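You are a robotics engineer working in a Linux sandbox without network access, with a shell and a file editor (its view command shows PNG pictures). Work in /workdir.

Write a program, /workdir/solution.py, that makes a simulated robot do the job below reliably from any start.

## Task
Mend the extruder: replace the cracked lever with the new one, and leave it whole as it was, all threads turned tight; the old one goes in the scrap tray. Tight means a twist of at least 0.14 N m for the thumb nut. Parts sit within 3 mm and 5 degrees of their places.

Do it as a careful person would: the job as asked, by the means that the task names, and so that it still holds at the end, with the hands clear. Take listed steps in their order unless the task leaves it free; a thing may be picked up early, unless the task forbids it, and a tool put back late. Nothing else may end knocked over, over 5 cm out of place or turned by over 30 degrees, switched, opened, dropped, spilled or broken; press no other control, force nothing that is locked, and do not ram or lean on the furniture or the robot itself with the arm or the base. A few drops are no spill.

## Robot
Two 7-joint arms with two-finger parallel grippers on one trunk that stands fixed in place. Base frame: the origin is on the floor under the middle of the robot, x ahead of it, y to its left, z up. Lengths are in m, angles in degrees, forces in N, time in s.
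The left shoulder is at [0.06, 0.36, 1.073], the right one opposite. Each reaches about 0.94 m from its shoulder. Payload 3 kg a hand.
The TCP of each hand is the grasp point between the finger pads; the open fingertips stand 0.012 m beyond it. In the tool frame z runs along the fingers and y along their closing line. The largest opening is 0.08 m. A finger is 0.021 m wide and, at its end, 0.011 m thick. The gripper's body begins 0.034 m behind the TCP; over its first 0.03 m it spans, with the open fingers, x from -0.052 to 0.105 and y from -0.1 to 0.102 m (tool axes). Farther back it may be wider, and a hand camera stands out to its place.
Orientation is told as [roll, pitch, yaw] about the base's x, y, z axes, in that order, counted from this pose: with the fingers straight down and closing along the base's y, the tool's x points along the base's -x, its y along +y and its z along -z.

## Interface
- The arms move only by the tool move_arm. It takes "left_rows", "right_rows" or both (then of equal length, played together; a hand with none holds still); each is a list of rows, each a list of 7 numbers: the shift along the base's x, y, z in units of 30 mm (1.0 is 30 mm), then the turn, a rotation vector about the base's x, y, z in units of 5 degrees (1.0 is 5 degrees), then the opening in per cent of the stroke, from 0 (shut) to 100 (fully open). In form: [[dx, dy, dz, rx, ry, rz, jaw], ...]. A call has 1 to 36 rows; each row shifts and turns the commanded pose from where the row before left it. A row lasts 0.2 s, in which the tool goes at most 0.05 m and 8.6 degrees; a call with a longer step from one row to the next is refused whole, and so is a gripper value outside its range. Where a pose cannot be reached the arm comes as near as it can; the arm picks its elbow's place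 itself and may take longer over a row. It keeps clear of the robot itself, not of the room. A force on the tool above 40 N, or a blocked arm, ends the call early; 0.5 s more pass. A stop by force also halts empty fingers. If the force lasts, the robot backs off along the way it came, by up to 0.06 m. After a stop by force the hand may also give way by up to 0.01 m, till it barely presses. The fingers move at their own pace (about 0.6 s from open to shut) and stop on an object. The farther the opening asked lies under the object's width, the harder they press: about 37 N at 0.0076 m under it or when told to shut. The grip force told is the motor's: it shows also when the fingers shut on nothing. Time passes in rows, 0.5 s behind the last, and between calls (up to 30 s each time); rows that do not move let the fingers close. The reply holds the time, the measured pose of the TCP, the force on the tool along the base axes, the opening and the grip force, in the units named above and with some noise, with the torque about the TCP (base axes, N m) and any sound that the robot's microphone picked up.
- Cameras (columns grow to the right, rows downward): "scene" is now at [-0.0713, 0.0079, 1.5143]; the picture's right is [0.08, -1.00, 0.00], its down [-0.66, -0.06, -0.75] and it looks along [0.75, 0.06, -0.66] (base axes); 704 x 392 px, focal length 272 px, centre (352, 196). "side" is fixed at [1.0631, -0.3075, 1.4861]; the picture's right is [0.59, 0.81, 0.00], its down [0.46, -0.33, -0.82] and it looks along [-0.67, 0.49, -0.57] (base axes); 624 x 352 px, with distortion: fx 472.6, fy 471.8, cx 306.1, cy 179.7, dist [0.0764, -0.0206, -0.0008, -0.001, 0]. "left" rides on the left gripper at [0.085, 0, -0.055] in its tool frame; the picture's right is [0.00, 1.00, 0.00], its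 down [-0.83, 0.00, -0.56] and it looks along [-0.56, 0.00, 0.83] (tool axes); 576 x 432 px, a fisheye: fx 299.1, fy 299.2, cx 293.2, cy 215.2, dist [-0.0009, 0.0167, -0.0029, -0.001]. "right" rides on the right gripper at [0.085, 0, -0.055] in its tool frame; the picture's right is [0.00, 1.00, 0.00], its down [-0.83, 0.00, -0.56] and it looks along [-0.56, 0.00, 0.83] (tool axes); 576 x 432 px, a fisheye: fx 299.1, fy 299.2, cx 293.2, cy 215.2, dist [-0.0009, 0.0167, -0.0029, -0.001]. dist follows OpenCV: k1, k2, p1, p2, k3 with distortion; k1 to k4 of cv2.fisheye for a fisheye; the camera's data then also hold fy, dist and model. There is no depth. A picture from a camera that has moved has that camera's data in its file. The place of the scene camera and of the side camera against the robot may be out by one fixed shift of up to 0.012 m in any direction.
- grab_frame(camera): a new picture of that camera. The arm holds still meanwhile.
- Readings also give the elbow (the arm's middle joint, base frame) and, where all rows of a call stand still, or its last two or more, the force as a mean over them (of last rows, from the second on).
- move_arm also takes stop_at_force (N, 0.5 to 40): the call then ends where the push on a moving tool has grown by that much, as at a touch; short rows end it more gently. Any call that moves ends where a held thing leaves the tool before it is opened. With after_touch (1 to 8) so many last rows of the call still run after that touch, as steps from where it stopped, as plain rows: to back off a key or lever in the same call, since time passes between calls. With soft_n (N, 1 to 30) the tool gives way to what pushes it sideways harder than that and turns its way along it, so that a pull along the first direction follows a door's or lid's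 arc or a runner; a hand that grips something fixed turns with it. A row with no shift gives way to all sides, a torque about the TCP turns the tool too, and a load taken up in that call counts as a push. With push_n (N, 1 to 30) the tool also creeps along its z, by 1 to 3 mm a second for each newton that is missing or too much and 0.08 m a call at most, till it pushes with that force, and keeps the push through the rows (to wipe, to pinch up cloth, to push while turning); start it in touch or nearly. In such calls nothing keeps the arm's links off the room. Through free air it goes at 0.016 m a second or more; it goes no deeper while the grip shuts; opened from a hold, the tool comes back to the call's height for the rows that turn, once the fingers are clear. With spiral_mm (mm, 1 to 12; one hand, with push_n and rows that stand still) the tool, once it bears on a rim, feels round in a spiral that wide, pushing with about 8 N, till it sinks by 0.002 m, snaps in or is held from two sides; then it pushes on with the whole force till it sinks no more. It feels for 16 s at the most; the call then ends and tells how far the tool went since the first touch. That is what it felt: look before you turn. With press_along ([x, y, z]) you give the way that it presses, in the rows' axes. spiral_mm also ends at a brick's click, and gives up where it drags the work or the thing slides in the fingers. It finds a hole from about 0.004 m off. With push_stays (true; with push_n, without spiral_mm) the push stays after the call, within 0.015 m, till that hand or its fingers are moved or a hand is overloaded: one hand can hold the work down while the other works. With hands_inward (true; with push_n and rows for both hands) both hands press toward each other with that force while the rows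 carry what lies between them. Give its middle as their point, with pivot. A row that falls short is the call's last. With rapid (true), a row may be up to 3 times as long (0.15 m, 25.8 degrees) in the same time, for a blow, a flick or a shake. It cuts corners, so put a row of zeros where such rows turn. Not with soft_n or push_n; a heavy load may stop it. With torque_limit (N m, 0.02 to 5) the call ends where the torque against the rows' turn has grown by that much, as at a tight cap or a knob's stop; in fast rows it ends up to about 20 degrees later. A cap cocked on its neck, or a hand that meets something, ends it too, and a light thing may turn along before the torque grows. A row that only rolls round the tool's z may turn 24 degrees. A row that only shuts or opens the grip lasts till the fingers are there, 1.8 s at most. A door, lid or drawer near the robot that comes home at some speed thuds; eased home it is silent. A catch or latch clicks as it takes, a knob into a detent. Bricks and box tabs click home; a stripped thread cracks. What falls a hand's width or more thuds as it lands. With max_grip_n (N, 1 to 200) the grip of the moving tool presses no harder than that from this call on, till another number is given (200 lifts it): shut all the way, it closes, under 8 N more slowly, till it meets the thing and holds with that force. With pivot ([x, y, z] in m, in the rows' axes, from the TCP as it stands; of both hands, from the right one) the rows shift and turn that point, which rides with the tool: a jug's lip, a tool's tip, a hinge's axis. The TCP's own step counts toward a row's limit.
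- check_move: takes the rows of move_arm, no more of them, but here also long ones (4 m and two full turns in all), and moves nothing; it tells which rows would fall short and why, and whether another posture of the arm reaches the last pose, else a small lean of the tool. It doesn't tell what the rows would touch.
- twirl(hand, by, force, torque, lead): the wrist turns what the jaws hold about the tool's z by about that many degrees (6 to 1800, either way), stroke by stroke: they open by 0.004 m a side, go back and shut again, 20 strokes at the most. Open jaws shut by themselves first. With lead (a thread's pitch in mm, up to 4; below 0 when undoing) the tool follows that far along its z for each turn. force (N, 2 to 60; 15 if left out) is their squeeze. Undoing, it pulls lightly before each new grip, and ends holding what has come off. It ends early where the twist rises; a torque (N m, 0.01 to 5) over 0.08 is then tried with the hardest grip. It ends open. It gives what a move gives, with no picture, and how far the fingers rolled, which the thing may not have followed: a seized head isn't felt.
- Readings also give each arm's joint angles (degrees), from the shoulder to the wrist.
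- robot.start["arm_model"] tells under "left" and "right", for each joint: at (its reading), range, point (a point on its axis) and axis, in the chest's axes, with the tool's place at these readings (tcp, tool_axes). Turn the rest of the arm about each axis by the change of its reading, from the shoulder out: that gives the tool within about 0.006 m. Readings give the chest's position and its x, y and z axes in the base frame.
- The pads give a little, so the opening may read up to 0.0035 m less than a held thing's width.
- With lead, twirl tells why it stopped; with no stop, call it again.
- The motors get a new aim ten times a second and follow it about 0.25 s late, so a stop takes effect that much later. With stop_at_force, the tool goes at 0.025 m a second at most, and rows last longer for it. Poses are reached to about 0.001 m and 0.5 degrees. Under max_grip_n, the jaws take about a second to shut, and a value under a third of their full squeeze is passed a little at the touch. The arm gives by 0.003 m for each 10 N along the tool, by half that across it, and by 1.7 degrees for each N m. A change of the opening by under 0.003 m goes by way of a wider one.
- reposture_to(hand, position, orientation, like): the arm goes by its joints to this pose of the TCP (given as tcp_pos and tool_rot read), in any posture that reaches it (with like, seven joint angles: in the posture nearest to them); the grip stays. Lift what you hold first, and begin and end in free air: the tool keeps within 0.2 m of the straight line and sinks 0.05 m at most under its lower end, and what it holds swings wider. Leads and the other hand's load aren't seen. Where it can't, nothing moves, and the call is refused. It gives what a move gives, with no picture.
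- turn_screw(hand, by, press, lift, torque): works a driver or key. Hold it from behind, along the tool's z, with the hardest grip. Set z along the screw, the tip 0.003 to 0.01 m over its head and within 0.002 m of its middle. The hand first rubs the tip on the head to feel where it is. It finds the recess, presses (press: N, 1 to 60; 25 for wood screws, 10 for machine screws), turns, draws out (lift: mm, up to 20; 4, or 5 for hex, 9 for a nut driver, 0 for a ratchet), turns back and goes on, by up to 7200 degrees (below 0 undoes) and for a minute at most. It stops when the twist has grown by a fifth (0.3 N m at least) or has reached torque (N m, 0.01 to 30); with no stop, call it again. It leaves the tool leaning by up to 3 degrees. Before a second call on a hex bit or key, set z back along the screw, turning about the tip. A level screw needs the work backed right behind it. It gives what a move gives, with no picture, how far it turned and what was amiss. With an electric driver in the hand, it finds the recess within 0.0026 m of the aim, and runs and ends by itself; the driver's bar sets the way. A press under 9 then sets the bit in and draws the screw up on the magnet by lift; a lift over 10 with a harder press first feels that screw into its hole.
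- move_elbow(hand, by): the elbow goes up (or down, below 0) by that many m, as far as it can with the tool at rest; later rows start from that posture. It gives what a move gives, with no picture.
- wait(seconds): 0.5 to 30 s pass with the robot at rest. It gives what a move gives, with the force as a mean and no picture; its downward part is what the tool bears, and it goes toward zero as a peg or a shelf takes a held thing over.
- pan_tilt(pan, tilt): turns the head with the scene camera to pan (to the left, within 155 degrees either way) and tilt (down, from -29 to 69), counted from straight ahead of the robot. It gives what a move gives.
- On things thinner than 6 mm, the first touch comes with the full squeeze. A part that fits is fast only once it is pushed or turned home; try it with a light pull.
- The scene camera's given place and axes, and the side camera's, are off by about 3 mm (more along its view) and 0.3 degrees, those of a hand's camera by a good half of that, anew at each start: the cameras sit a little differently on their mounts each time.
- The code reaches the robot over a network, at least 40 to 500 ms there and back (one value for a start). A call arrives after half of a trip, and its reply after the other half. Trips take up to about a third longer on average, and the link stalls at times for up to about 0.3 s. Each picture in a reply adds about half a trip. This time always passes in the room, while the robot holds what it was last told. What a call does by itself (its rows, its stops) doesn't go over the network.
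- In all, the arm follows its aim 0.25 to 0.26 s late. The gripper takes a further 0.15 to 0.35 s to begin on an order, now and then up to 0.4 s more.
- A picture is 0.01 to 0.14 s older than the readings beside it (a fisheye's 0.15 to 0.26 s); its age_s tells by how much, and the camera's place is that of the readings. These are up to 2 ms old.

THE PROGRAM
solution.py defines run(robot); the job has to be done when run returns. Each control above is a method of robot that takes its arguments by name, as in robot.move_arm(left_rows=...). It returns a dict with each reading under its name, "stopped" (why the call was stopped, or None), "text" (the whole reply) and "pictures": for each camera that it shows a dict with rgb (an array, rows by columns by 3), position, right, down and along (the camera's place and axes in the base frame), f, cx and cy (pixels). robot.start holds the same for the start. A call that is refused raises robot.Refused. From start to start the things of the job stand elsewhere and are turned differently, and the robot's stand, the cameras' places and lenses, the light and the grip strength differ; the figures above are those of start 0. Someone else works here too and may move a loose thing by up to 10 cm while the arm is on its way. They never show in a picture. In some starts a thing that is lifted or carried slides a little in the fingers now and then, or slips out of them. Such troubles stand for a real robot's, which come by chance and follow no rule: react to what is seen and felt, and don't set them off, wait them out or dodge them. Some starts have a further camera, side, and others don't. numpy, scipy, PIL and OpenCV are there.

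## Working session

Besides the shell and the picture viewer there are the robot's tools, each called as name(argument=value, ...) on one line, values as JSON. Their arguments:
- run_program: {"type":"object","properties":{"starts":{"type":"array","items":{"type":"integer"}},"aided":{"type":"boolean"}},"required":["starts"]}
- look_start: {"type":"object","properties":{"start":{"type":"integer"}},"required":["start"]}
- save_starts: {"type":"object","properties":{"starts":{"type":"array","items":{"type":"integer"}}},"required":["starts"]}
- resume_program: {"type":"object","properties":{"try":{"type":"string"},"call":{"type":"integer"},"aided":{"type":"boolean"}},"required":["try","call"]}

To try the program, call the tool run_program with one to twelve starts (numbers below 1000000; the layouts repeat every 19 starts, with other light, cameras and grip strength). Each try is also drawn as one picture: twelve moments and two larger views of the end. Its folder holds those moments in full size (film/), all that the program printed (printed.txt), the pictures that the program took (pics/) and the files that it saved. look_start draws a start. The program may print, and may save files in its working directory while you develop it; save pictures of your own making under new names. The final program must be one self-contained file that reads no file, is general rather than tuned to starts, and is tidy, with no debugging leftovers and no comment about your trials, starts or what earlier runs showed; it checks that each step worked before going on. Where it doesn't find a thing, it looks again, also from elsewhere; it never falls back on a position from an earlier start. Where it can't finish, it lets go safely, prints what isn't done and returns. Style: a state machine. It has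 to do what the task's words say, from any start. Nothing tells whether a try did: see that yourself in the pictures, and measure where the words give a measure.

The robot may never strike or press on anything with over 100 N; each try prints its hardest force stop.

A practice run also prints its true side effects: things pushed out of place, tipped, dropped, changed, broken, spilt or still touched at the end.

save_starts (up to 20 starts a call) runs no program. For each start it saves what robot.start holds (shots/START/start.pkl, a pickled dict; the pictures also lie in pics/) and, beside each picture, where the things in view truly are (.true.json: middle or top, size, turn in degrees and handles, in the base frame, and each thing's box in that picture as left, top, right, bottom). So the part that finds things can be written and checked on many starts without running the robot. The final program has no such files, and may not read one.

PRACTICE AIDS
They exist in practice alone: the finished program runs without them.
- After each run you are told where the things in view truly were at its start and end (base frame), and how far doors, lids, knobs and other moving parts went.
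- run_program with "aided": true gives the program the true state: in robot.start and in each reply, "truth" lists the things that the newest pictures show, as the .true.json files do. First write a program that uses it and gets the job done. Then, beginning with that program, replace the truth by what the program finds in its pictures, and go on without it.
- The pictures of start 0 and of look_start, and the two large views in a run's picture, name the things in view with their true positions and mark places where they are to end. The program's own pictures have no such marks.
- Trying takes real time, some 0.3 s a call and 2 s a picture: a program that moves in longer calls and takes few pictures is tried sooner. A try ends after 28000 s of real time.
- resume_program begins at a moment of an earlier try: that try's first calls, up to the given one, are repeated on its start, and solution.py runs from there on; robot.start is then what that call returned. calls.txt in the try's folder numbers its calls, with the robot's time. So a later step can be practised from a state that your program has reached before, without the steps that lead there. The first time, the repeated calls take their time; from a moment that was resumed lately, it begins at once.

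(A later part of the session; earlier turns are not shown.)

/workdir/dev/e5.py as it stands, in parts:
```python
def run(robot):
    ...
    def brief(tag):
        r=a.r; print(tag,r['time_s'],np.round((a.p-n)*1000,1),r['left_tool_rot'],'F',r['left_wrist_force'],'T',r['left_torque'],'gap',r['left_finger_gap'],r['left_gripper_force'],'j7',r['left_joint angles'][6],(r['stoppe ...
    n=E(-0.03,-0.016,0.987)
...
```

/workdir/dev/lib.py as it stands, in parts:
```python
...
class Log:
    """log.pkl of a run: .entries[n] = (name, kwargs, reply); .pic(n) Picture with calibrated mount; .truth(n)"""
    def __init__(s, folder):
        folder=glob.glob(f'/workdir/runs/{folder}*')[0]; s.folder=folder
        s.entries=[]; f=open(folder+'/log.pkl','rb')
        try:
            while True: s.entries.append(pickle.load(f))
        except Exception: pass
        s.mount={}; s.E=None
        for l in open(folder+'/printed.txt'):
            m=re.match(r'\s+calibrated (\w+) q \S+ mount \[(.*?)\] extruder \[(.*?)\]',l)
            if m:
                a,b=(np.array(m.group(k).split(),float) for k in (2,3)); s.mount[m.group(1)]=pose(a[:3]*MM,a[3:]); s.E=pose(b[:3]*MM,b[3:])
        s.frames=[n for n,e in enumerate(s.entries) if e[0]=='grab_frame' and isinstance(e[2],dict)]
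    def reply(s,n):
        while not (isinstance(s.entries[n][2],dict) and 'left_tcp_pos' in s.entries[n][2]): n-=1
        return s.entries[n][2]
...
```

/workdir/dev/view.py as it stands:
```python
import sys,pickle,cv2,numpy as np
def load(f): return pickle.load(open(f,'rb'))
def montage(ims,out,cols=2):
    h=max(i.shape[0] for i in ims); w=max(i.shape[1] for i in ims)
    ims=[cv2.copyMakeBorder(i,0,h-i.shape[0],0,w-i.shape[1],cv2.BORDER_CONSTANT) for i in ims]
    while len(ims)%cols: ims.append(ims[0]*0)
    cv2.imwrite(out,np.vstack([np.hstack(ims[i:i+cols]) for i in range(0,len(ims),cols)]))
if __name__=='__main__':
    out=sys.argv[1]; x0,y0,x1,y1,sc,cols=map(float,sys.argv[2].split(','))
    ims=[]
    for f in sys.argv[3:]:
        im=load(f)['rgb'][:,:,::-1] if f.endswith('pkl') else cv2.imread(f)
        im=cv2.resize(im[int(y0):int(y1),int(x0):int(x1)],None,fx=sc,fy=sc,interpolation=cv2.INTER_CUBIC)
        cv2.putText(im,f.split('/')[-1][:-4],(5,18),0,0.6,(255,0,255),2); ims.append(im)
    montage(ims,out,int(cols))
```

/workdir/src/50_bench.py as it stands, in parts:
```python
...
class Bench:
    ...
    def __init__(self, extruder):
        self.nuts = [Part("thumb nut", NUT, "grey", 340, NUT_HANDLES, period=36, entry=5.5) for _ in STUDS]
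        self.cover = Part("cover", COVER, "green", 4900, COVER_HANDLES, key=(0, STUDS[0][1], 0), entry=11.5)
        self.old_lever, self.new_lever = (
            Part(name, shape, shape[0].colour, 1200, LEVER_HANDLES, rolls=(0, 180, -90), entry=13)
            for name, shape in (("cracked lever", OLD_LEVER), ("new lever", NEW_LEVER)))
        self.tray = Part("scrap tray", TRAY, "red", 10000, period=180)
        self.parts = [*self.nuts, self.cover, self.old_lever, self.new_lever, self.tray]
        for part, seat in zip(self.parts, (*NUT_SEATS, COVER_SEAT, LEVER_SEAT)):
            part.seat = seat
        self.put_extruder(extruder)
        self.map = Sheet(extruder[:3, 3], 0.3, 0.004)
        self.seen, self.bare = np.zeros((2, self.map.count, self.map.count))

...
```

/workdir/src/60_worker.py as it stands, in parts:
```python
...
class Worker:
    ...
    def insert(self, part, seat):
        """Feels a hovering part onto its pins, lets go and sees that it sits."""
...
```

```bash
cd /workdir && cat > dev/t9.py <<'E'
import sys; sys.path.insert(0,'dev')
from lib import *
import re
for s in sys.argv[1:]:
    L=Log(s); lines={}
    for l in open(L.folder+'/printed.txt'):
        m=re.match(r'#(\d+) \S* ?([LR]) (\S+)',l)
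        if m: lines[int(m.group(1))]=(m.group(2),m.group(3),l)
    out=''; 
    for n in sorted(lines):
        sd,who,l=lines[n]; side={'L':'left','R':'right'}[sd]; r=L.entries[n][2]
        if 'tighten' not in who or not isinstance(r,dict) or side+'_tcp_pos' not in r: continue
        p=np.array(r[side+'_tcp_pos']); t=[t for t in r.get('truth') or [] if t['name']=='thumb nut' and np.linalg.norm(np.array(t['centre'])[:2]-p[:2])<0.01]
        y=t[0]['yaw'] if t else np.nan; T=r[side+'_torque'][2]; g=r[side+'_finger_gap']*1000
        if who.startswith('roll<stroke'):
            if r['stopped']: out+=f'\n  stop y{y:.0f} T{T} f{r[side+"_gripper_force"]:.0f}'
        elif who.startswith('roll<tighten'): out+=f' | y{y:.0f} g{g:.1f} T{T}'; k=[]
        elif who.startswith('twist'): out+=f' {T:.2f}'.replace('0.','.')
    print(s,'\n'.join(o[:420] for o in out.split('\n')))
E
python3 dev/t9.py 013_start0 013_start2 013_start4 013_start9 013_start11 013_start17
```

```text
013_start0 
  stop y-32 T0.02 f15 -.05
  stop y-35 T0.01 f18 .02
  stop y-40 T-0.01 f14 -.05
  stop y-43 T-0.03 f15 .00
  stop y-46 T0.08 f14 -.04
  stop y-47 T0.0 f15 .01 | y-52 g19.0 T0.08 .09 | y-57 g19.0 T0.35 .20 .13 -.01 -.02 .06 | y-62 g19.1 T0.38 .06 .15 -.06 -.07 .21 | y-66 g19.2 T0.46 .19 .04 .07 .12 .00 | y-67 g19.8 T0.3 .12 .28 .01 .02 -.09 | y-67 g19.9 T0.13 .14 | y-67 g19.6 T-0.05 .01 | y-67 g19.0 T0.09 .16 | y-67 g19.1 T0.44 .28 .14 .22 .28 .25
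  stop y66 T0.04 f18 -.01
  stop y67 T0.08 f18 .06 | y60 g19.1 T0.01 .02 | y54 g19.1 T0.24 .06 | y48 g19.1 T0.24 .21 .10 .01 .08 .00 | y43 g19.2 T0.4 .19 .16 .07 .00 .05 | y39 g19.2 T0.31 .19 .00 .03 .03 .16 | y38 g19.8 T0.33 .20 .16 .12 .09 .07 | y38 g19.6 T0.19 .13 | y38 g19.7 T0.15 -.05 | y38 g19.2 T0.06 -.12 | y38 g19.3 T0.41 .37 -.06 -.03 .05 .15 | y37 g19.6 T0.21 .18 .14 .23 .07 .11
  stop y37 T0.12 f18 .03 | y37 g20.0 T0.12 .02 | y37 g19.4 T0.09 -.06 | y37 g18.9 T0.16 .06 | y37 g19.0 T0.36 .11 .10 .17 .23 .18 | y36 g19.6 T0.15 .28 .06 .11 .09 .15 | y36 g19.8 T0.27 .19 .01 .10 .05 .06 | y36 g19.6 T0.09 .05 | y36 g19.4 T0.1 -.01 | y36 g19.3 T0.4 .09 .08 .15 .10 .20 | y35 g19.6 T0.23 .27 .06 -.07 -.06 .16 | y35 g19.7 T0.22 .20 .07 -.04 .17 .18
  stop y35 T0.15 f16 .02 | y35 g20.0 T0.19 .06 | y35 g19.6 T0.2 -.07 | y35 g19.2 T0.06 -.07 | y35 g19.1 T0.28 .33 .23 -.07 .22 .08 | y34 g19.5 T0.44 .30 .09 .04 -.08 .05 | y34 g19.7 T0.19 .08 | y34 g19.7 T0.01 -.07 | y34 g19.4 T-0.15 .03 | y34 g18.9 T0.24 .21 .07 -.05 .06 -.09 | y34 g19.3 T0.14 .13 | y34 g19.7 T0.12 .13
  stop y34 T0.07 f17 .06 | y34 g19.9 T0.22 .00 | y33 g19.5 T0.17 -.08 | y33 g19.0 T0.11 -.05 | y33 g19.1 T0.43 .20 .04 .20 .20 .13 | y33 g19.5 T0.3 .24 .00 .19 -.04 .24 | y33 g19.9 T0.03 -.05 | y33 g19.6 T0.17 -.05 | y33 g19.1 T0.06 -.12 | y32 g19.2 T0.35 .36 .09
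013_start2 
  stop y-28 T0.09 f17 .06 | y-34 g18.8 T0.12 .08 | y-40 g18.8 T0.25 -.02 | y-46 g18.8 T0.21 .13 -.01 .03 .09 .07 | y-52 g18.8 T0.34 .12 .13 .12 .14 .14 | y-57 g19.2 T0.39 .12 .26 .15 .01 .06 | y-61 g19.3 T0.48 .15 .14 .12 .19 .06 | y-62 g19.7 T0.2 .09 | y-62 g19.8 T0.19 .12 | y-62 g19.2 T-0.03 .03 | y-62 g18.8 T-0.09 -.15 | y-62 g19.3 T0.42 .19 .22 .14 .14 .12
  stop y-63 T-0.02 f16 .10
  stop y-63 T0.13 f15 .06 | y-63 g19.5 T0.21 .07 | y-63 g19.4 T0.09 -.07 | y-63 g19.1 T-0.01 -.10 | y-63 g18.9 T0.27 .01 | y-63 g19.3 T0.33 .12 .20 .16 .10 .21 | y-64 g19.8 T0.24 .24 .03 .15 .16 .09 | y-64 g19.8 T0.13 -.06 | y-64 g19.0 T0.02
013_start4 
  stop y-37 T0.09 f16 .00
  stop y-40 T0.0 f16 .00
  stop y-42 T0.01 f16 -.03
  stop y-46 T0.08 f16 .05 | y-52 g19.1 T0.18 .07 | y-58 g19.1 T0.29 .24 .11 -.01 .09 -.09 | y-63 g19.1 T0.37 .07 .11 -.04 .18 .08 | y-69 g19.2 T0.41 .18 .24 .07 -.04 .09 | y-73 g19.1 T0.44 .11 .15 .29 .10 .17 | y-73 g19.7 T0.27 .13 .05 .06 .05 .09 | y-73 g19.8 T0.22 -.09 | y-73 g19.7 T0.17 -.08 | y-74 g19.0 T-0.02 .00 | y-74 g19.1 T0.42 .19 .21 .15 .18 .26 | y-74 g19.6 T0.38 .24 .08 .23 .05 .05
  stop y-74 T0.15 f17 .00 | y-75 g19.9 T0.23 .02 | y-75 g19.5 T0.16 .20 -.05 .00 -.07 -.02 | y-74 g19.0 T0.13 .08 | y-75 g19.1 T0.4 .31 .05 .11 .14 .08 | y-75 g19.7 T0.29 .21 .18 .09 .12 .05 | y-75 g19.5 T0.27 .04 | y-76 g19.4 T0.16 .00 | y-76 g19.1 T0.04 -.02 | y-76 g19.0 T0.38 .24 .14 .02 .12 .12 | y-76 g19.5 T0.45 .12 .14 .12 .16 .11 | y-76 g19.7 T0.29 .14 .05 .09 -.01 -.07
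  stop y-76 T0.09 f14 .03 | y-77 g19.3 T0.34 .14 .13 .22 .24 .12 | y-77 g19.6 T0.25 .13 .03 -.03 .02 .02 | y-77 g19.5 T0.19 -.04 | y-77 g19.2 T-0.07 -.07 | y-77 g18.8 T0.34 .20 .22 .27 .19 .12 | y-77 g19.5 T0.42 .25 .13 .25 .15 .13 | y-78 g19.8 T0.24 .24 .01 .07 .10 .12 | y-78 g19.8 T0.26 .16 .03 -.02 .03 -.04 | y-78 g19.3 T0.11 -.02 | y-78 g19.1 T0.35 .03 .05 .27 .03 -.07 | y-78 g19.2 T0.34 .16 .14 .34 .13 .23
  stop y177 T0.1 f16
013_start9 
  stop y-39 T0.09 f16 .03 | y-45 g19.2 T0.15 .02 | y-51 g19.2 T0.17 .13 | y-57 g19.2 T0.31 .15 -.08 .12 .05 .04 | y-63 g19.2 T0.33 .17 .12 .02 .17 .14 | y-68 g19.3 T0.38 .08 -.01 .09 -.01 .08 | y-73 g19.4 T0.41 .23 .14 .05 .10 .22 | y-73 g19.6 T0.29 .21 .15 .07 .01 -.02 | y-73 g19.7 T0.26 .07 .09 .08 -.03 .03 | y-73 g19.3 T0.11 -.09 | y-73 g19.1 T0.03 -.11 | y-73 g19.3 T0.44 .33 .04 .01 .18 -.01
  stop y-74 T0.06 f17 .06 | y-74 g19.8 T0.3 .02 | y-74 g19.5 T0.08 -.10 | y-74 g19.2 T0.1 -.15 | y-74 g19.2 T0.3 .17 .01 .18 .18 -.01 | y-75 g19.7 T0.33 .13 .00 .28 .16 -.06 | y-75 g19.7 T0.21 .18 .07 .04 -.05 .08 | y-75 g19.6 T0.17 -.05 | y-75 g19.2 T-0.05 -.24 | y-75 g19.1 T0.21 .20 -.01 .22 .08 -.01 | y-75 g19.3 T0.39 .24 .01 .14 .08 .16 | y-76 g19.9 T0.21 .08
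  stop y-76 T0.1 f17 .10 | y-76 g19.6 T0.17 -.04 | y-76 g19.1 T0.07 -.01 | y-76 g19.0 T0.39 .07 .08 .23 .09 .26 | y-76 g19.3 T0.42 .17 .06 .13 .09 .13 | y-77 g19.7 T0.33 .06 .05 -.03 .06 .12 | y-77 g19.7 T0.23 .06 | y-77 g19.2 T0.02 -.11 | y-77 g18.9 T0.18 .08 | y-77 g19.3 T0.31 .35 .33 .13 .10 .17
  stop y-46 T0.08 f16 .05 | y-51 g19.0 T0.04 .01 | y-57 g19.0 T0.13 .14 | y-63 g19.0 T0.25 .06 | y-69 g19.0 T0.17 .12 | y-74 g19.3 T0.32 .32 .33 .15 .15 .16
013_start11 
  stop y-45 T-0.1 f14 -.02
  stop y-48 T0.12 f16 .02 | y-54 g18.9 T0.11 .12 | y-60 g18.9 T0.27 .11 .09 .10 .03 .04 | y-66 g18.9 T0.34 .07 .01 .04 .10 .00 | y-71 g18.8 T0.41 .28 .23 .08 .00 .09 | y-76 g18.9 T0.42 .27 .29 .02 .18 .06 | y-77 g19.6 T0.42 .32 .09 .09 .24 .20 | y-78 g19.7 T0.24 .21 -.13 .07 -.11 -.09 | y-78 g19.6 T0.12 -.10 | y-78 g19.1 T0.11 .10 | y-78 g19.0 T0.4 .31 .24 .15 .12 -.06 | y-79 g19.1 T0.42 .28 .15 .16 .13 .16
  stop y-79 T0.12 f17 .06 | y-79 g19.7 T0.24 .10 .03 -.11 .03 .10 | y-79 g19.6 T0.06 .07 | y-79 g19.2 T0.08 -.09 | y-79 g19.2 T0.33 .08 .12 .25 .17 .10 | y-80 g19.6 T0.39 .18 .13 .33 .10 .06 | y-80 g19.8 T0.38 .11 .07 .18 .10 .10 | y-80 g19.8 T0.25 .00 | y-80 g19.4 T0.07 -.07 | y-80 g19.2 T0.26 .22 -.03 -.04 -.02 .10 | y-81 g19.2 T0.4 .13 -.01 -.03 .21 .09 | y-81 g19.5 T0.29 .18 .19 .01 .19 .13
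  stop y-81 T0.1 f17 .07 | y-81 g20.0 T0.11 .00 | y-81 g19.3 T0.15 -.04 | y-81 g18.9 T0.22 .00 | y-81 g19.4 T0.49 .21 .27 .30 -.01 .08 | y-82 g19.7 T0.31 .12 .02 .17 .05 .14 | y-82 g19.8 T0.27 .04 | y-82 g19.1 T-0.01 -.12 | y-82 g19.1 T0.04 -.07 | y-82 g19.1 T0.27 .09 .23 .18 -.02 .00 | y-83 g19.6 T0.38 .11 .06 .14 .01 .09 | y-83 g19.6 T0.27 .12 .16 .12 -.01 -.16
  stop y-83 T0.02 f17 .07
  stop y-83 T0.06 f15 -.04
  stop y-83 T0.2 f15 .16 | y-83 g19.5 T0.4 .29 .23 -.02 .00 .15 | y-84 g19.6 T0.29 .04 -.12 .17 -.09 .06 | y-84 g19.5 T0.21 -.02 | y-84 g18.8 T0.1 -.09 | y-84 g18.7 T0.39 .19 .30 .10 .24 .04 | y-84 g19.6 T0.36 .15 .20 .09 .03 .27 | y-85 g19.8 T0.3 .17 .09 .19 .07 .04 | y-85 g19.7 T0.28 -.14 | y-85 g19.2 T-0.06 -.21 | y-85 g19.0 T0.15 .17 | y-85 g19.4 T0.44 .27 .18 .13 .05 .24
  stop y-85 T0.16 f18 -.02 | y-85 g19.7 T0.2 .12 | y-85 g19.6 T0.14 -.11 | y-85 g19.4 T0.11 -.01 | y-85 g19.4 T0.41 .26 .23 .24 .08 .17 | y-86 g19.4 T0.45 .10 .13 .19 .10 .07 | y-86 g19.7 T0.3 .23 .05 -.06 .02
013_start17 
  stop y-30 T0.11 f16 -.02
  stop y-34 T0.04 f16 -.04
  stop y-36 T0.08 f16 .00
  stop y-38 T0.09 f17 .03 | y-43 g19.1 T0.13 .06 | y-49 g19.1 T0.35 .12 .05 .07 -.04 .05 | y-55 g19.1 T0.13 .12 | y-59 g19.1 T0.35 .25 .04 .18 .24 .12 | y-63 g19.4 T0.34 .25 .14 .22 .22 .14 | y-63 g19.5 T0.32 .08 .00 -.01 .07 -.03 | y-63 g19.5 T0.23 .02 | y-63 g19.1 T0.12 .03 | y-63 g19.1 T0.15 .06 | y-64 g19.0 T0.4 .21 .10 .16 .11 .15 | y-65 g19.8 T0.29 .23 .08 .09 .05 .18
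  stop y-65 T0.06 f16 -.02
  stop y-65 T0.15 f14 .08 | y-65 g19.3 T0.34 .07 .21 .20 .04 .03 | y-65 g19.7 T0.19 .02 | y-65 g19.6 T0.15 -.07 | y-65 g18.9 T0.02 -.06 | y-65 g18.9 T0.37 .20 .15 .11 .17 .22 | y-66 g19.6 T0.35 .13 .14 .17 .17 .13 | y-66 g19.6 T0.15 .07 | y-66 g19.5 T0.1 .04 | y-66 g19.2 T0.05 -.07 | y-66 g18.9 T0.24 .09 .12 .00 -.02 -.04 | y-67 g19.5 T0.42 .19 .20 .05
```

```bash
cd /workdir && awk '/^Fit the new lever/{p=1} p&&/^Refit/{exit} p' runs/013_start12/printed.txt | cut -c1-230 | sed -e 's/STOP stopped in row/STOP/' | head -120
```

```text
Fit the new lever
   plan direct new lever 0.3s cost 2.8 right grip [72.5  0.  13. ] lean [ 0. -0.  0.] yaw 0 -> uv [17.08 12.85 60.  ] 0
#179 306.4 R go<rise<travel n3 d[ 0.    0.   80.61] r0 | [ 525.1 -218.4 1025.1] [-0.1, 0.4, 41.0] F[-0.1, 1.0, 0.0] T-0.04 g21.8/0 j3 21 j7 -26
#180 308.9 R go<travel<take n9 d[141.47 318.44  -0.59] r14 | [ 669.2   97.5 1027. ] [-0.1, 0.1, 54.5] F[0.5, -0.6, 0.4] T-0.02 g21.8/0 j3 25 j7 -10
#181 310.9 R go<travel<take n6 d[ -2.63   2.54 -86.58] r0 | [665.2 101.6 938.7] [-0.1, 0.1, 55.0] F[-0.1, 0.6, 1.4] T0.02 g21.8/0 j3 24 j7 -9
#183  R look<take<carry_out
   fit recognise<sight<take orange q 0.81 at [648.4   70.79 905.49] yaw 54.5 lean 0.1 moved [-0.03  0.1   0.05 -0.05  0.05 -0.19]
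#184 313.6 R go<take<carry_out n1 d[ 1.34 -1.42  1.73] r-0 | [666.  101.7 940.4] [-0.1, 0.1, 54.5] F[-0.6, 0.6, -0.6] T0.0 g21.8/0 j3 23 j7 -9
#185 315.5 R go<take<carry_out n6 d[  0.64  -1.62 -27.97] r0 | [666.   99.2 911.9] [-0.1, 0.2, 54.5] F[-0.2, -0.4, -0.7] T-0.02 g21.8/0 j3 23 j7 -9
#186 316.7 R shift<align<take n2 d[0.64 0.88 0.  ] r0 | [667.  100.3 912.1] [-0.1, 0.2, 54.5] F[0.1, 0.1, -0.3] T0.02 g21.8/0 j3 23 j7 -9
#187 318.1 R shift<set_fingers<take n1 d[0. 0. 0.] r0 | [667.  100.3 912.1] [-0.1, 0.2, 54.5] F[0.03, -0.02, 0.04] T0.0 g9.6/35 j3 23 j7 -9
#188 319.6 R shift<take<carry_out n4 d[ 0.  0. 20.] r0 | [667.5  99.3 930.9] [0.0, 0.2, 54.5] F[0.6, 0.2, 0.0] T0.0 g9.6/35 j3 23 j7 -9
   plan direct new lever 0.0s cost 1.3 right grip [72.89  0.   12.67] lean [ 0. -0.  0.] yaw 0 -> uv [17.08 12.85 60.  ] 0
#189 321.0 R go<rise<travel n3 d[ 0.    0.   93.61] r0 | [ 668.5   99.3 1025.5] [-0.1, 0.1, 54.5] F[-0.3, -1.1, -0.3] T0.0 g9.6/35 j3 24 j7 -10
#190 325.9 R go<travel<hover n21 d[-134.5  -169.64   -0.99] r170 | [ 532.4  -70.  1024.6] [0.3, -0.3, -135.4] F[-0.2, -0.4, -0.2] T-0.01 g9.6/35 j3 67 j7 -185
#191 327.2 R go<travel<hover n3 d[  1.6   -0.34 -33.42] r0 | [533.9 -69.3 991.6] [0.0, 0.1, -134.9] F[0.0, -0.7, 0.0] T0.04 g9.6/35 j3 64 j7 -182
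#193  R look<check_hold<hover
      TRUE new lever ((0.557, -0.044, 0.986), -135.0, 0)
   fit check_hold<hover<fit orange q 0.83 at [557.12 -44.12 985.65] yaw -135.2 lean 0.4 moved [-0.5   0.09 -0.49  0.    0.28  0.21]
   fit check_hold<hover<fit orange q 0.84 at [557.16 -44.09 985.84] yaw -135.2 lean 0.5 moved [-0.46  0.08 -0.6  -0.03  0.42  0.21]
#194 330.4 R go<lower_onto<insert n3 d[ 0.09 -0.12 -9.91] r0 | [535.  -70.  982.1] [0.0, 0.1, -134.5] F[0.0, -0.1, -0.8] T-0.02 g9.6/35 j3 63 j7 -181
#195 331.6 R shift<align<lower_onto n2 d[-0.43 -0.31  0.  ] r0 | [534.3 -70.8 981.6] [-0.1, 0.0, -134.6] F[-0.2, 0.3, 0.4] T-0.02 g9.6/35 j3 63 j7 -182
#196 332.7 R shift<align<lower_onto n2 d[0.21 0.58 0.  ] r0 | [534.6 -69.6 982.9] [-0.1, 0.1, -134.5] F[-0.8, 0.3, -1.6] T0.0 g9.6/35 j3 63 j7 -181
#197 333.9 R shift<align<lower_onto n2 d[-0.02 -0.72  0.  ] r0 | [534.6 -70.8 982.6] [-0.1, 0.1, -134.5] F[-0.2, -0.1, 0.1] T0.0 g9.6/35 j3 63 j7 -182
#198 335.0 R shift<align<lower_onto n2 d[-0.02  0.48  0.  ] r0 | [534.5 -69.7 982.5] [-0.1, 0.1, -134.5] F[0.6, 0.3, 0.0] T-0.01 g9.6/35 j3 63 j7 -181
#199 336.7 R shift<lower_onto<insert n16 d[  0.     0.   -18.79] r0 | [534.5 -70.4 978.3] [-0.1, 0.1, -134.5] F[0.0, -0.3, 0.5] T0.01 g9.6/35 j3 62 j7 -181 STOP 5 (right hand): the force on the tool changed by as mu
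      TRUE new lever ((0.557, -0.045, 0.972), -135.0, 0)
#200 338.0 R shift<lower_onto<insert n13 d[  0.     0.   -14.59] r0 | [534.5 -70.4 978.2] [-0.1, 0.1, -134.5] F[0.0, -0.8, 0.6] T-0.03 g9.6/35 j3 63 j7 -181 STOP 2 (right hand): the force on the tool changed by as m
#202  R look<check_hold<insert
   fit check_hold<insert<fit orange q 0.79 at [557.31 -44.51 972.24] yaw -134.7 lean 0.5 moved [ 0.15  0.18  0.09 -0.01  0.13 -0.05]
   fit check_hold<insert<fit orange q 0.79 at [557.31 -44.51 972.24] yaw -134.7 lean 0.6 moved [ 0.15  0.17  0.12 -0.04  0.19 -0.05]
#203 340.9 R shift<insert<fit n1 d[0.   0.   3.94] r0 | [534.8 -70.6 982.4] [0.0, 0.1, -134.6] F[0.2, 0.3, -0.4] T0.02 g9.6/36 j3 63 j7 -182
#204 341.8 R go<lower_onto<insert n1 d[-0.74  0.7  -0.62] r-0 | [533.6 -70.1 982.1] [-0.1, -0.7, -135.0] F[0.6, -0.1, -0.4] T0.01 g9.6/34 j3 63 j7 -181
#205 343.0 R shift<align<lower_onto n2 d[0.45 0.3  0.  ] r0 | [533.7 -70.2 982.3] [-0.1, -0.6, -135.0] F[0.2, 1.0, 0.5] T0.01 g9.6/35 j3 63 j7 -181
#206 344.1 R shift<align<lower_onto n2 d[0.34 0.38 0.  ] r0 | [533.6 -69.4 981.9] [-0.1, -0.6, -135.0] F[0.2, 0.3, 0.1] T-0.03 g9.6/35 j3 63 j7 -181
#207 345.2 R shift<align<lower_onto n2 d[ 0.44 -0.42  0.  ] r0 | [533.6 -69.4 981.9] [-0.1, -0.6, -135.0] F[-0.5, 0.5, -0.5] T0.02 g9.6/35 j3 63 j7 -181
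#208 346.3 R shift<align<lower_onto n2 d[ 0.44 -0.42  0.  ] r0 | [534.6 -70.4 980.9] [-0.1, -0.6, -135.0] F[-0.1, 0.3, 0.5] T0.03 g9.6/35 j3 62 j7 -181
#209 347.8 R shift<lower_onto<insert n14 d[  0.     0.   -16.38] r0 | [534.6 -69.5 979.8] [-0.1, -0.6, -135.0] F[-0.7, -0.9, 0.5] T-0.01 g9.6/34 j3 62 j7 -180 STOP 3 (right hand): the force on the tool changed by as
      TRUE new lever ((0.558, -0.044, 0.973), -135.0, 1)
#210 348.9 R shift<lower_onto<insert n13 d[  0.     0.   -15.28] r0 | [534.6 -69.5 979.8] [-0.1, -0.6, -135.0] F[-0.3, 1.1, 0.2] T0.03 g9.6/35 j3 62 j7 -180 STOP 2 (right hand): the force on the tool changed by as m
#212  R look<check_hold<insert
      TRUE new lever ((0.559, -0.044, 0.973), -135.0, 1)
   fit check_hold<insert<fit orange q 0.80 at [558.73 -43.89 973.73] yaw -135.1 lean 0.1 moved [-0.06  0.13 -0.05  0.01  0.1  -0.02]
   fit check_hold<insert<fit orange q 0.80 at [558.73 -43.88 973.74] yaw -135.1 lean 0.1 moved [-0.06  0.14 -0.04  0.02  0.14 -0.03]
#213 351.7 R shift<insert<fit n1 d[0.   0.   2.85] r0 | [535.4 -69.7 982.9] [-0.1, -0.7, -135.0] F[0.5, -1.4, -1.0] T-0.03 g9.6/35 j3 62 j7 -181
#214 352.6 R go<lower_onto<insert n1 d[-0.38 -0.06 -1.17] r0 | [535.3 -69.4 981.9] [-0.1, -0.6, -135.0] F[0.8, 0.4, 0.2] T0.03 g9.6/35 j3 62 j7 -181
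#215 353.8 R shift<align<lower_onto n2 d[-0.3  -0.31  0.  ] r0 | [535.1 -70.4 981.8] [-0.1, -0.6, -135.0] F[0.0, 0.0, -0.1] T-0.02 g9.6/34 j3 62 j7 -181
#216 354.9 R shift<align<lower_onto n2 d[-0.1   0.69  0.  ] r0 | [535.2 -69.5 981.8] [-0.1, -0.6, -135.0] F[-0.3, -0.4, 0.5] T0.01 g9.6/35 j3 62 j7 -181
#217 356.4 R shift<lower_onto<insert n15 d[  0.     0.   -17.45] r0 | [535.7 -68.9 980. ] [-0.1, -0.5, -135.1] F[-0.7, 0.2, 1.0] T0.01 g9.6/35 j3 62 j7 -180 STOP 4 (right hand): the force on the tool changed by as m
      TRUE new lever ((0.559, -0.043, 0.973), -135.0, 1)
#218 357.9 R shift<lower_onto<insert n14 d[  0.     0.   -15.78] r0 | [534.8 -68.4 979.8] [-0.1, -0.5, -135.1] F[-0.3, -0.4, 1.6] T0.01 g9.6/35 j3 62 j7 -180 STOP 4 (right hand): the force on the tool changed by as 
      TRUE new lever ((0.558, -0.043, 0.973), -135.0, 1)
#220  R look<check_hold<insert
   fit check_hold<insert<fit orange q 0.82 at [557.43 -43.85 973.6 ] yaw -135.1 lean 0.1 moved [-0.34 -0.35  0.11  0.01  0.03 -0.13]
   fit check_hold<insert<fit orange q 0.82 at [557.43 -43.86 973.6 ] yaw -135.1 lean 0.1 moved [-0.34 -0.35  0.14  0.01  0.07 -0.14]
#221 360.9 R shift<insert<fit n1 d[0.   0.   2.88] r0 | [534.5 -69.8 983.1] [-0.1, -0.5, -135.1] F[0.7, 0.4, -0.7] T0.0 g9.6/35 j3 63 j7 -181
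#222 361.8 R go<lower_onto<insert n1 d[-0.49  0.89 -1.26] r0 | [533.6 -68.4 982. ] [-0.1, -0.5, -135.0] F[-0.6, 0.5, 0.8] T0.05 g9.6/35 j3 63 j7 -181
#223 363.0 R shift<align<lower_onto n2 d[ 0.49 -0.6   0.  ] r0 | [533.7 -69.6 982.2] [-0.1, -0.5, -135.1] F[0.3, -1.0, -0.5] T-0.05 g9.6/35 j3 63 j7 -181
#224 364.1 R shift<align<lower_onto n2 d[0.3  0.69 0.  ] r0 | [534.5 -68.5 981.6] [-0.1, -0.5, -135.0] F[0.7, 0.3, 0.7] T-0.04 g9.6/34 j3 62 j7 -180
#225 365.3 R shift<align<lower_onto n2 d[-0.41 -0.5   0.  ] r0 | [534.5 -68.5 981.6] [-0.1, -0.5, -135.1] F[0.4, 0.1, -0.2] T0.0 g9.6/35 j3 62 j7 -180
#226 366.4 R shift<align<lower_onto n2 d[-0.5  -0.41  0.  ] r0 | [533.4 -69.4 981.5] [-0.1, -0.5, -135.1] F[0.7, 0.4, -0.8] T0.01 g9.6/36 j3 63 j7 -181
#227 368.0 R shift<lower_onto<insert n15 d[  0.     0.   -17.22] r0 | [533.7 -69.3 978.9] [-0.1, -0.4, -135.1] F[-0.4, -0.4, 0.0] T-0.05 g9.6/35 j3 62 j7 -180 STOP 4 (right hand): the force on the tool changed by as
      TRUE new lever ((0.557, -0.044, 0.973), -135.0, 1)
#228 369.3 R shift<lower_onto<insert n13 d[  0.     0.   -14.74] r0 | [533.8 -69.4 978.8] [-0.1, -0.4, -135.1] F[-0.2, -0.1, 0.3] T-0.04 g9.6/35 j3 62 j7 -180 STOP 3 (right hand): the force on the tool changed by as
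      TRUE new lever ((0.557, -0.044, 0.972), -135.0, 1)
#230  R look<check_hold<insert
   fit check_hold<insert<fit orange q 0.79 at [556.91 -43.89 972.6 ] yaw -135.2 lean 0.1 moved [ 0.3   0.29 -0.08  0.01 -0.06  0.12]
   fit check_hold<insert<fit orange q 0.79 at [556.9  -43.89 972.61] yaw -135.2 lean 0.2 moved [ 0.31  0.28 -0.1   0.03 -0.09  0.13]
#231 372.1 R shift<insert<fit n1 d[0.   0.   3.86] r0 | [533.6 -69.7 982.3] [-0.1, -0.5, -135.1] F[-0.2, 0.3, -0.2] T0.01 g9.6/35 j3 63 j7 -181
#232 373.2 R go<lower_onto<insert n1 d[-0.02 -0.95 -0.54] r0 | [533.8 -70.7 982.3] [-0.1, -0.5, -135.1] F[1.0, 0.5, 0.2] T0.01 g9.6/35 j3 63 j7 -181
#233 374.4 R shift<align<lower_onto n2 d[-0.32  0.16  0.  ] r0 | [533.7 -69.6 982.2] [-0.1, -0.5, -135.0] F[-0.7, -0.3, -0.4] T-0.01 g9.6/35 j3 63 j7 -181
#234 375.5 R shift<align<lower_onto n2 d[-0.13 -1.03  0.  ] r0 | [533.7 -70.8 982.1] [-0.1, -0.5, -135.1] F[0.0, -0.3, 0.3] T0.01 g9.6/35 j3 63 j7 -181
#235 376.6 R shift<align<lower_onto n2 d[-0.22  0.26  0.  ] r0 | [533.6 -70.7 982. ] [-0.1, -0.5, -135.1] F[-0.7, 0.1, -0.5] T0.01 g9.6/35 j3 63 j7 -181
#236 378.7 R shift<lower_onto<insert n15 d[  0.     0.   -17.71] r0 | [533.4 -70.7 976.2] [-0.1, -0.5, -135.0] F[0.3, 1.0, 0.0] T0.02 g9.6/34 j3 62 j7 -180 STOP 7 (right hand): the force on the tool changed by as mu
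      TRUE new lever ((0.557, -0.045, 0.97), -135.0, 1)
#237 379.9 R shift<lower_onto<insert n10 d[  0.     0.   -11.91] r0 | [533.4 -70.7 975.7] [-0.1, -0.5, -135.0] F[0.2, 0.0, -0.9] T0.02 g9.6/35 j3 62 j7 -180 STOP 2 (right hand): the force on the tool changed by as m
      TRUE new lever ((0.557, -0.045, 0.969), -135.0, 1)
#239  R look<check_hold<insert
   fit check_hold<insert<fit orange q 0.79 at [556.48 -44.98 969.62] yaw -135.1 lean 0.1 moved [ 0.14 -0.11 -0.14  0.    0.06 -0.01]
   fit check_hold<insert<fit orange q 0.79 at [556.49 -44.97 969.67] yaw -135.1 lean 0.1 moved [ 0.15 -0.1  -0.19  0.    0.07 -0.01]
#240 383.1 R shift<insert<fit n2 d[0.   0.   6.87] r0 | [533.7 -71.  982.8] [-0.1, -0.5, -135.1] F[-0.1, 0.6, 0.1] T0.0 g9.6/34 j3 63 j7 -181
#241 384.0 R go<lower_onto<insert n1 d[ 0.86  1.91 -1.19] r0 | [534.5 -68.7 982.7] [0.2, -0.9, -134.6] F[-0.1, 0.3, -0.3] T-0.01 g9.6/35 j3 62 j7 -181
#242 385.1 R shift<align<lower_onto n2 d[ 0.42 -0.64  0.  ] r0 | [534.5 -69.7 982.3] [0.2, -0.9, -134.6] F[0.0, 0.6, 0.2] T0.03 g9.6/35 j3 62 j7 -181
#243 386.3 R shift<align<lower_onto n2 d[0.42 0.36 0.  ] r0 | [534.6 -69.7 982.3] [0.2, -0.9, -134.6] F[-0.1, 0.2, 0.2] T0.0 g9.6/35 j3 62 j7 -181
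#244 387.4 R shift<align<lower_onto n2 d[0.32 0.36 0.  ] r0 | [535.5 -69.  982.4] [0.2, -0.9, -134.6] F[-1.1, 0.4, -0.8] T0.01 g9.6/34 j3 62 j7 -181
#245 388.5 R shift<align<lower_onto n2 d[-0.58 -0.34  0.  ] r0 | [534.5 -68.7 982.4] [0.2, -0.9, -134.6] F[0.2, 0.0, 1.0] T0.01 g9.6/35 j3 62 j7 -181
#246 390.2 R shift<lower_onto<insert n15 d[  0.     0.   -17.83] r0 | [534.2 -68.4 979.9] [0.2, -0.6, -134.6] F[0.3, 0.8, 1.0] T0.01 g9.6/35 j3 62 j7 -180 STOP 5 (right hand): the force on the tool changed by as muc
      TRUE new lever ((0.557, -0.043, 0.973), -135.0, 1)
#247 391.5 R shift<lower_onto<insert n14 d[  0.     0.   -15.71] r0 | [534.1 -69.6 979.7] [0.2, -0.7, -134.6] F[-0.2, -0.2, 0.4] T-0.01 g9.6/35 j3 62 j7 -181 STOP 2 (right hand): the force on the tool changed by as 
#249  R look<check_hold<insert
   fit check_hold<insert<fit orange q 0.79 at [557.1  -43.72 973.4 ] yaw -134.7 lean 0.2 moved [ 0.09  0.06  0.1   0.    0.03 -0.02]
   fit check_hold<insert<fit orange q 0.79 at [557.1  -43.72 973.38] yaw -134.7 lean 0.2 moved [ 0.08  0.06  0.15  0.    0.07 -0.02]
#250 394.5 R shift<insert<fit n1 d[0.   0.   3.18] r0 | [534.3 -68.5 982.7] [0.2, -0.7, -134.6] F[0.0, -0.5, -0.3] T0.02 g9.6/34 j3 62 j7 -181
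#251 395.4 R go<lower_onto<insert n1 d[-1.34 -1.47 -0.98] r-0 | [533.6 -70.  981.7] [-0.1, -0.3, -135.1] F[0.7, 0.2, -0.1] T-0.02 g9.6/35 j3 63 j7 -181
#252 396.6 R shift<align<lower_onto n2 d[-0.76  0.07  0.  ] r0 | [533.6 -70.1 981.5] [-0.1, -0.3, -135.1] F[0.4, 0.7, 0.1] T0.05 g9.6/35 j3 63 j7 -181
#253 397.7 R shift<align<lower_onto n2 d[-0.76  0.17  0.  ] r0 | [532.  -70.1 982. ] [-0.1, -0.3, -135.1] F[-0.1, 1.1, -0.4] T-0.01 g9.6/35 j3 63 j7 -181
#254 398.8 R shift<align<lower_onto n2 d[0.84 0.17 0.  ] r0 | [532.6 -70.2 982. ] [-0.1, -0.3, -135.1] F[0.4, 0.2, -1.0] T-0.01 g9.6/35 j3 63 j7 -181
#255 399.9 R shift<align<lower_onto n2 d[0.24 0.27 0.  ] r0 | [532.6 -70.3 982. ] [-0.1, -0.3, -135.1] F[0.8, -0.9, 0.7] T0.01 g9.6/35 j3 63 j7 -181
#256 402.6 R shift<lower_onto<insert n16 d[  0.     0.   -18.12] r0 | [533.2 -70.2 973.2] [-0.1, -0.4, -135.1] F[0.3, 0.1, 0.5] T-0.02 g9.6/35 j3 62 j7 -180 STOP 10 (right hand): the force on the tool changed by as 
      TRUE new lever ((0.556, -0.045, 0.967), -135.0, 1)
#257 403.7 R shift<lower_onto<insert n8 d[ 0.   0.  -9.2] r0 | [533.1 -69.9 973.1] [-0.1, -0.4, -135.2] F[1.6, -1.0, -0.7] T-0.11 g9.6/35 j3 62 j7 -180 STOP 2 (right hand): the force on the tool changed by as much a
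      TRUE new lever ((0.556, -0.044, 0.967), -135.0, 1)
#259  R look<check_hold<insert
   fit check_hold<insert<fit orange q 0.82 at [556.17 -44.26 966.86] yaw -135.4 lean 0.3 moved [-0.18 -0.15  0.27 -0.    0.05  0.06]
   fit check_hold<insert<fit orange q 0.82 at [556.16 -44.26 966.81] yaw -135.4 lean 0.3 moved [-0.18 -0.16  0.32  0.02  0.06  0.08]
#260 407.1 R shift<insert<fit n3 d[0.   0.   9.51] r0 | [532.5 -69.5 982.2] [-0.1, -0.3, -135.1] F[-0.5, 0.0, 1.0] T-0.01 g9.6/35 j3 63 j7 -181
#261 408.1 R go<lower_onto<insert n1 d[ 2.2  -1.32 -0.22] r0 | [533.9 -70.5 982.1] [0.2, -0.8, -135.1] F[0.7, -0.1, -0.2] T0.02 g9.6/35 j3 62 j7 -181
#262 409.2 R shift<align<lower_onto n2 d[ 0.65 -0.12  0.  ] r0 | [535.2 -70.8 983.1] [0.2, -0.7, -135.1] F[0.8, -0.5, -1.3] T0.02 g9.6/35 j3 62 j7 -181
#263 410.4 R shift<align<lower_onto n2 d[-0.67  0.17  0.  ] r0 | [534.5 -70.8 982.6] [0.2, -0.7, -135.1] F[0.0, -0.1, 0.6] T0.01 g9.6/35 j3 62 j7 -181
#264 412.0 R shift<lower_onto<insert n16 d[  0.     0.   -18.01] r0 | [535.  -70.3 980.2] [0.2, -0.6, -135.1] F[0.6, -0.3, 0.2] T0.01 g9.6/35 j3 62 j7 -180 STOP 4 (right hand): the force on the tool changed by as mu
      TRUE new lever ((0.558, -0.045, 0.973), -135.0, 1)
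#265 413.4 R shift<lower_onto<insert n14 d[  0.     0.   -15.74] r0 | [535.4 -70.7 980.1] [0.2, -0.6, -135.1] F[0.0, 0.0, 0.6] T0.0 g9.6/35 j3 62 j7 -180 STOP 4 (right hand): the force on the tool changed by as much
      TRUE new lever ((0.559, -0.045, 0.973), -135.0, 1)
#267  R look<check_hold<insert
      TRUE new lever ((0.558, -0.046, 0.974), -135.0, 1)
   fit check_hold<insert<fit orange q 0.82 at [557.84 -45.58 973.75] yaw -135.2 lean 0.2 moved [-0.07 -0.02 -0.28 -0.01 -0.02 -0.05]
   fit check_hold<insert<fit orange q 0.82 at [557.84 -45.57 973.8 ] yaw -135.2 lean 0.2 moved [-0.06 -0.02 -0.35 -0.05 -0.03 -0.05]
#268 416.4 R shift<insert<fit n1 d[0.   0.   2.82] r0 | [535.9 -71.4 982.3] [0.2, -0.8, -135.1] F[0.1, -1.0, -0.1] T0.0 g9.6/35 j3 62 j7 -181
Setback (fit the new lever): the new lever does not go onto its pins
Recover
```

```bash
cd /workdir && awk '/^Fit the new lever/{p=1} p&&/^Refit/{exit} p' runs/013_start12/printed.txt | cut -c1-230 | sed -e 's/STOP stopped in row/STOP/' | tail -n +121 | grep -v "align<"; grep -E "calibrated|take yellow" runs/013_start12/printed.txt; python3 - <<'E'
import sys; sys.path.insert(0,'dev')
from lib import *
L=Log('013_start12')
for t in L.entries[0][2]['truth']: print(t['name'],t.get('centre'),t.get('yaw'))
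E
```

```text
#269 417.5 R go<rise<recover n2 d[ 0.    0.   42.21] r0 | [ 534.5  -70.  1024.2] [0.2, -0.7, -135.1] F[0.2, 0.8, 0.2] T0.0 g9.6/35 j3 66 j7 -185
Fit the new lever
   plan direct new lever 0.0s cost 1.3 right grip [72.42 -0.11 12.19] lean [ 0.02 -0.6   0.  ] yaw 0 -> uv [17.08 12.85 60.  ] 0
#270 418.9 R go<travel<hover n3 d[ -0.24   0.08 -33.5 ] r0 | [534.4 -70.8 991. ] [-0.1, -0.4, -134.6] F[0.3, 0.2, 0.1] T0.0 g9.6/35 j3 63 j7 -182
#272  R look<check_hold<hover
      TRUE new lever ((0.557, -0.045, 0.985), -135.0, 1)
   fit check_hold<hover<fit orange q 0.81 at [557.04 -45.26 984.81] yaw -134.7 lean 0.2 moved [ 0.28  0.17  0.09  0.01 -0.05  0.03]
   fit check_hold<hover<fit orange q 0.83 at [557.03 -45.27 984.76] yaw -134.7 lean 0.2 moved [ 0.27  0.16  0.14  0.01 -0.05  0.03]
#273 422.2 R go<lower_onto<insert n3 d[-0.06  1.2  -9.21] r-0 | [534.2 -69.7 980.8] [0.2, -0.9, -135.1] F[0.3, -0.4, -0.1] T0.02 g9.6/35 j3 62 j7 -180
#278 428.3 R shift<lower_onto<insert n14 d[  0.     0.   -15.97] r0 | [533.9 -69.5 979.1] [0.2, -0.8, -135.1] F[-1.2, 0.1, 0.9] T-0.02 g9.6/34 j3 62 j7 -180 STOP 4 (right hand): the force on the tool changed by as m
#279 429.6 R shift<lower_onto<insert n13 d[  0.    0.  -14.5] r0 | [533.8 -69.5 979. ] [0.2, -0.8, -135.1] F[-0.3, -0.4, 0.8] T0.04 g9.6/35 j3 62 j7 -180 STOP 2 (right hand): the force on the tool changed by as much
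#281  R look<check_hold<insert
   fit check_hold<insert<fit orange q 0.80 at [557.04 -44.2  972.61] yaw -135.2 lean 0.3 moved [-0.28  0.25 -0.04  0.    0.01  0.01]
   fit check_hold<insert<fit orange q 0.80 at [557.04 -44.19 972.63] yaw -135.2 lean 0.3 moved [-0.27  0.25 -0.05  0.01  0.03  0.01]
#282 432.6 R shift<insert<fit n2 d[0.   0.   4.04] r0 | [533.9 -69.8 982.8] [0.2, -0.9, -135.1] F[0.3, 0.4, 0.2] T-0.01 g9.6/34 j3 62 j7 -180
#283 433.6 R go<lower_onto<insert n1 d[ 0.06  0.17 -1.05] r0 | [534.8 -69.8 981.5] [-0.1, -0.5, -135.1] F[-1.0, 0.4, -0.1] T0.01 g9.6/35 j3 62 j7 -181
#285 437.3 R shift<lower_onto<insert n15 d[  0.     0.   -17.33] r0 | [533.5 -69.9 973.5] [-0.1, -0.5, -135.2] F[-0.4, -0.2, 0.6] T0.01 g9.6/36 j3 62 j7 -180 STOP 9 (right hand): the force on the tool changed by as 
      TRUE new lever ((0.557, -0.044, 0.967), -135.0, 1)
#286 439.1 R shift<lower_onto<insert n8 d[ 0.    0.   -9.33] r0 | [533.5 -69.9 969.3] [-0.1, -0.5, -135.1] F[-1.1, -1.6, 0.3] T0.0 g9.6/36 j3 61 j7 -180 STOP 5 (right hand): the force on the tool changed by as much 
      TRUE new lever ((0.557, -0.044, 0.963), -135.0, 1)
#287 440.3 R shift<lower_onto<insert n5 d[ 0.    0.   -5.13] r0 | [533.4 -69.9 969.3] [-0.1, -0.5, -135.2] F[-0.4, -0.5, 0.1] T-0.05 g9.6/34 j3 61 j7 -180 STOP 2 (right hand): the force on the tool changed by as muc
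#289  R look<check_hold<insert
   fit check_hold<insert<fit orange q 0.79 at [556.48 -44.19 962.94] yaw -135.3 lean 0.1 moved [ 0.   -0.29 -0.04 -0.02 -0.   -0.1 ]
   fit check_hold<insert<fit orange q 0.79 at [556.49 -44.19 962.94] yaw -135.3 lean 0.1 moved [ 0.   -0.28 -0.04 -0.03 -0.01 -0.11]
#290 443.8 R shift<set_fingers<let_go n1 d[0. 0. 0.] r0 | [533.4 -68.6 968.9] [-0.1, -0.5, -134.8] F[-0.45, -1.58, 0.19] T0.03 g16.8/0 j3 61 j7 -180
#291 445.4 R shift<let_go<insert n4 d[ 0.  0. 28.] r0 | [534.1 -69.2 996.9] [-0.1, -0.5, -134.8] F[0.9, 0.5, -0.7] T0.02 g16.8/0 j3 64 j7 -182
#293  R look<insert<fit
      TRUE new lever ((0.557, -0.045, 0.96), -135.0, 0)
   fit confirm_seated<insert<fit orange q 0.78 at [556.7  -44.8  960.33] yaw -135.0 lean 0.8 moved [-0.43 -0.57  0.82  0.47 -0.64  0.12]
   calibrated right q 0.82 mount [ 0.51  1.06  0.6  -0.19  0.09  0.1 ] extruder [ 560.15  -23.07  899.51   -0.     -0.   -135.08] from [ 558.63  -22.93  898.96   -0.     -0.   -135.27]
   fit recognise<sight<take yellow q 0.72 at [556.48 -45.05 959.58] yaw -134.9 lean 0.1 moved [-0.65 -0.82  0.07  0.05 -0.02  0.14]
   calibrated left q 0.84 mount [-0.78  0.46  1.74 -0.08  0.07  0.24] extruder [ 560.41  -22.37  899.71   -0.     -0.   -135.02] from [ 560.15  -23.07  899.51   -0.     -0.   -135.08]
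new lever [0.648, 0.071, 0.906] 55.0
extruder cover [0.56, -0.023, 0.975] -135.0
drive gear [0.557, -0.02, 0.96] -135.0
thumb nut [0.57, 0.01, 0.979] -135.0
thumb nut [0.528, -0.033, 0.979] -135.0
cracked lever [0.557, -0.045, 0.96] -135.0
scrap tray None -139.0
glass cleaner bottle trigger [0.772, -0.487, 1.08] None
cleaning cloth [0.69, -0.297, 0.901] None
glass cleaner bottle [0.785, -0.46, 1.012] 65.0
scrap tray [0.551, -0.198, 0.911] -139.0
printed cube [0.767, -0.18, 0.91] 50.0
printed cube [0.725, -0.138, 0.91] 13.0
printed knob [0.831, -0.23, 0.913] 87.0
printed block [0.849, -0.354, 0.917] -135.0
wing nut [0.908, -0.542, 1.117] -128.0
```

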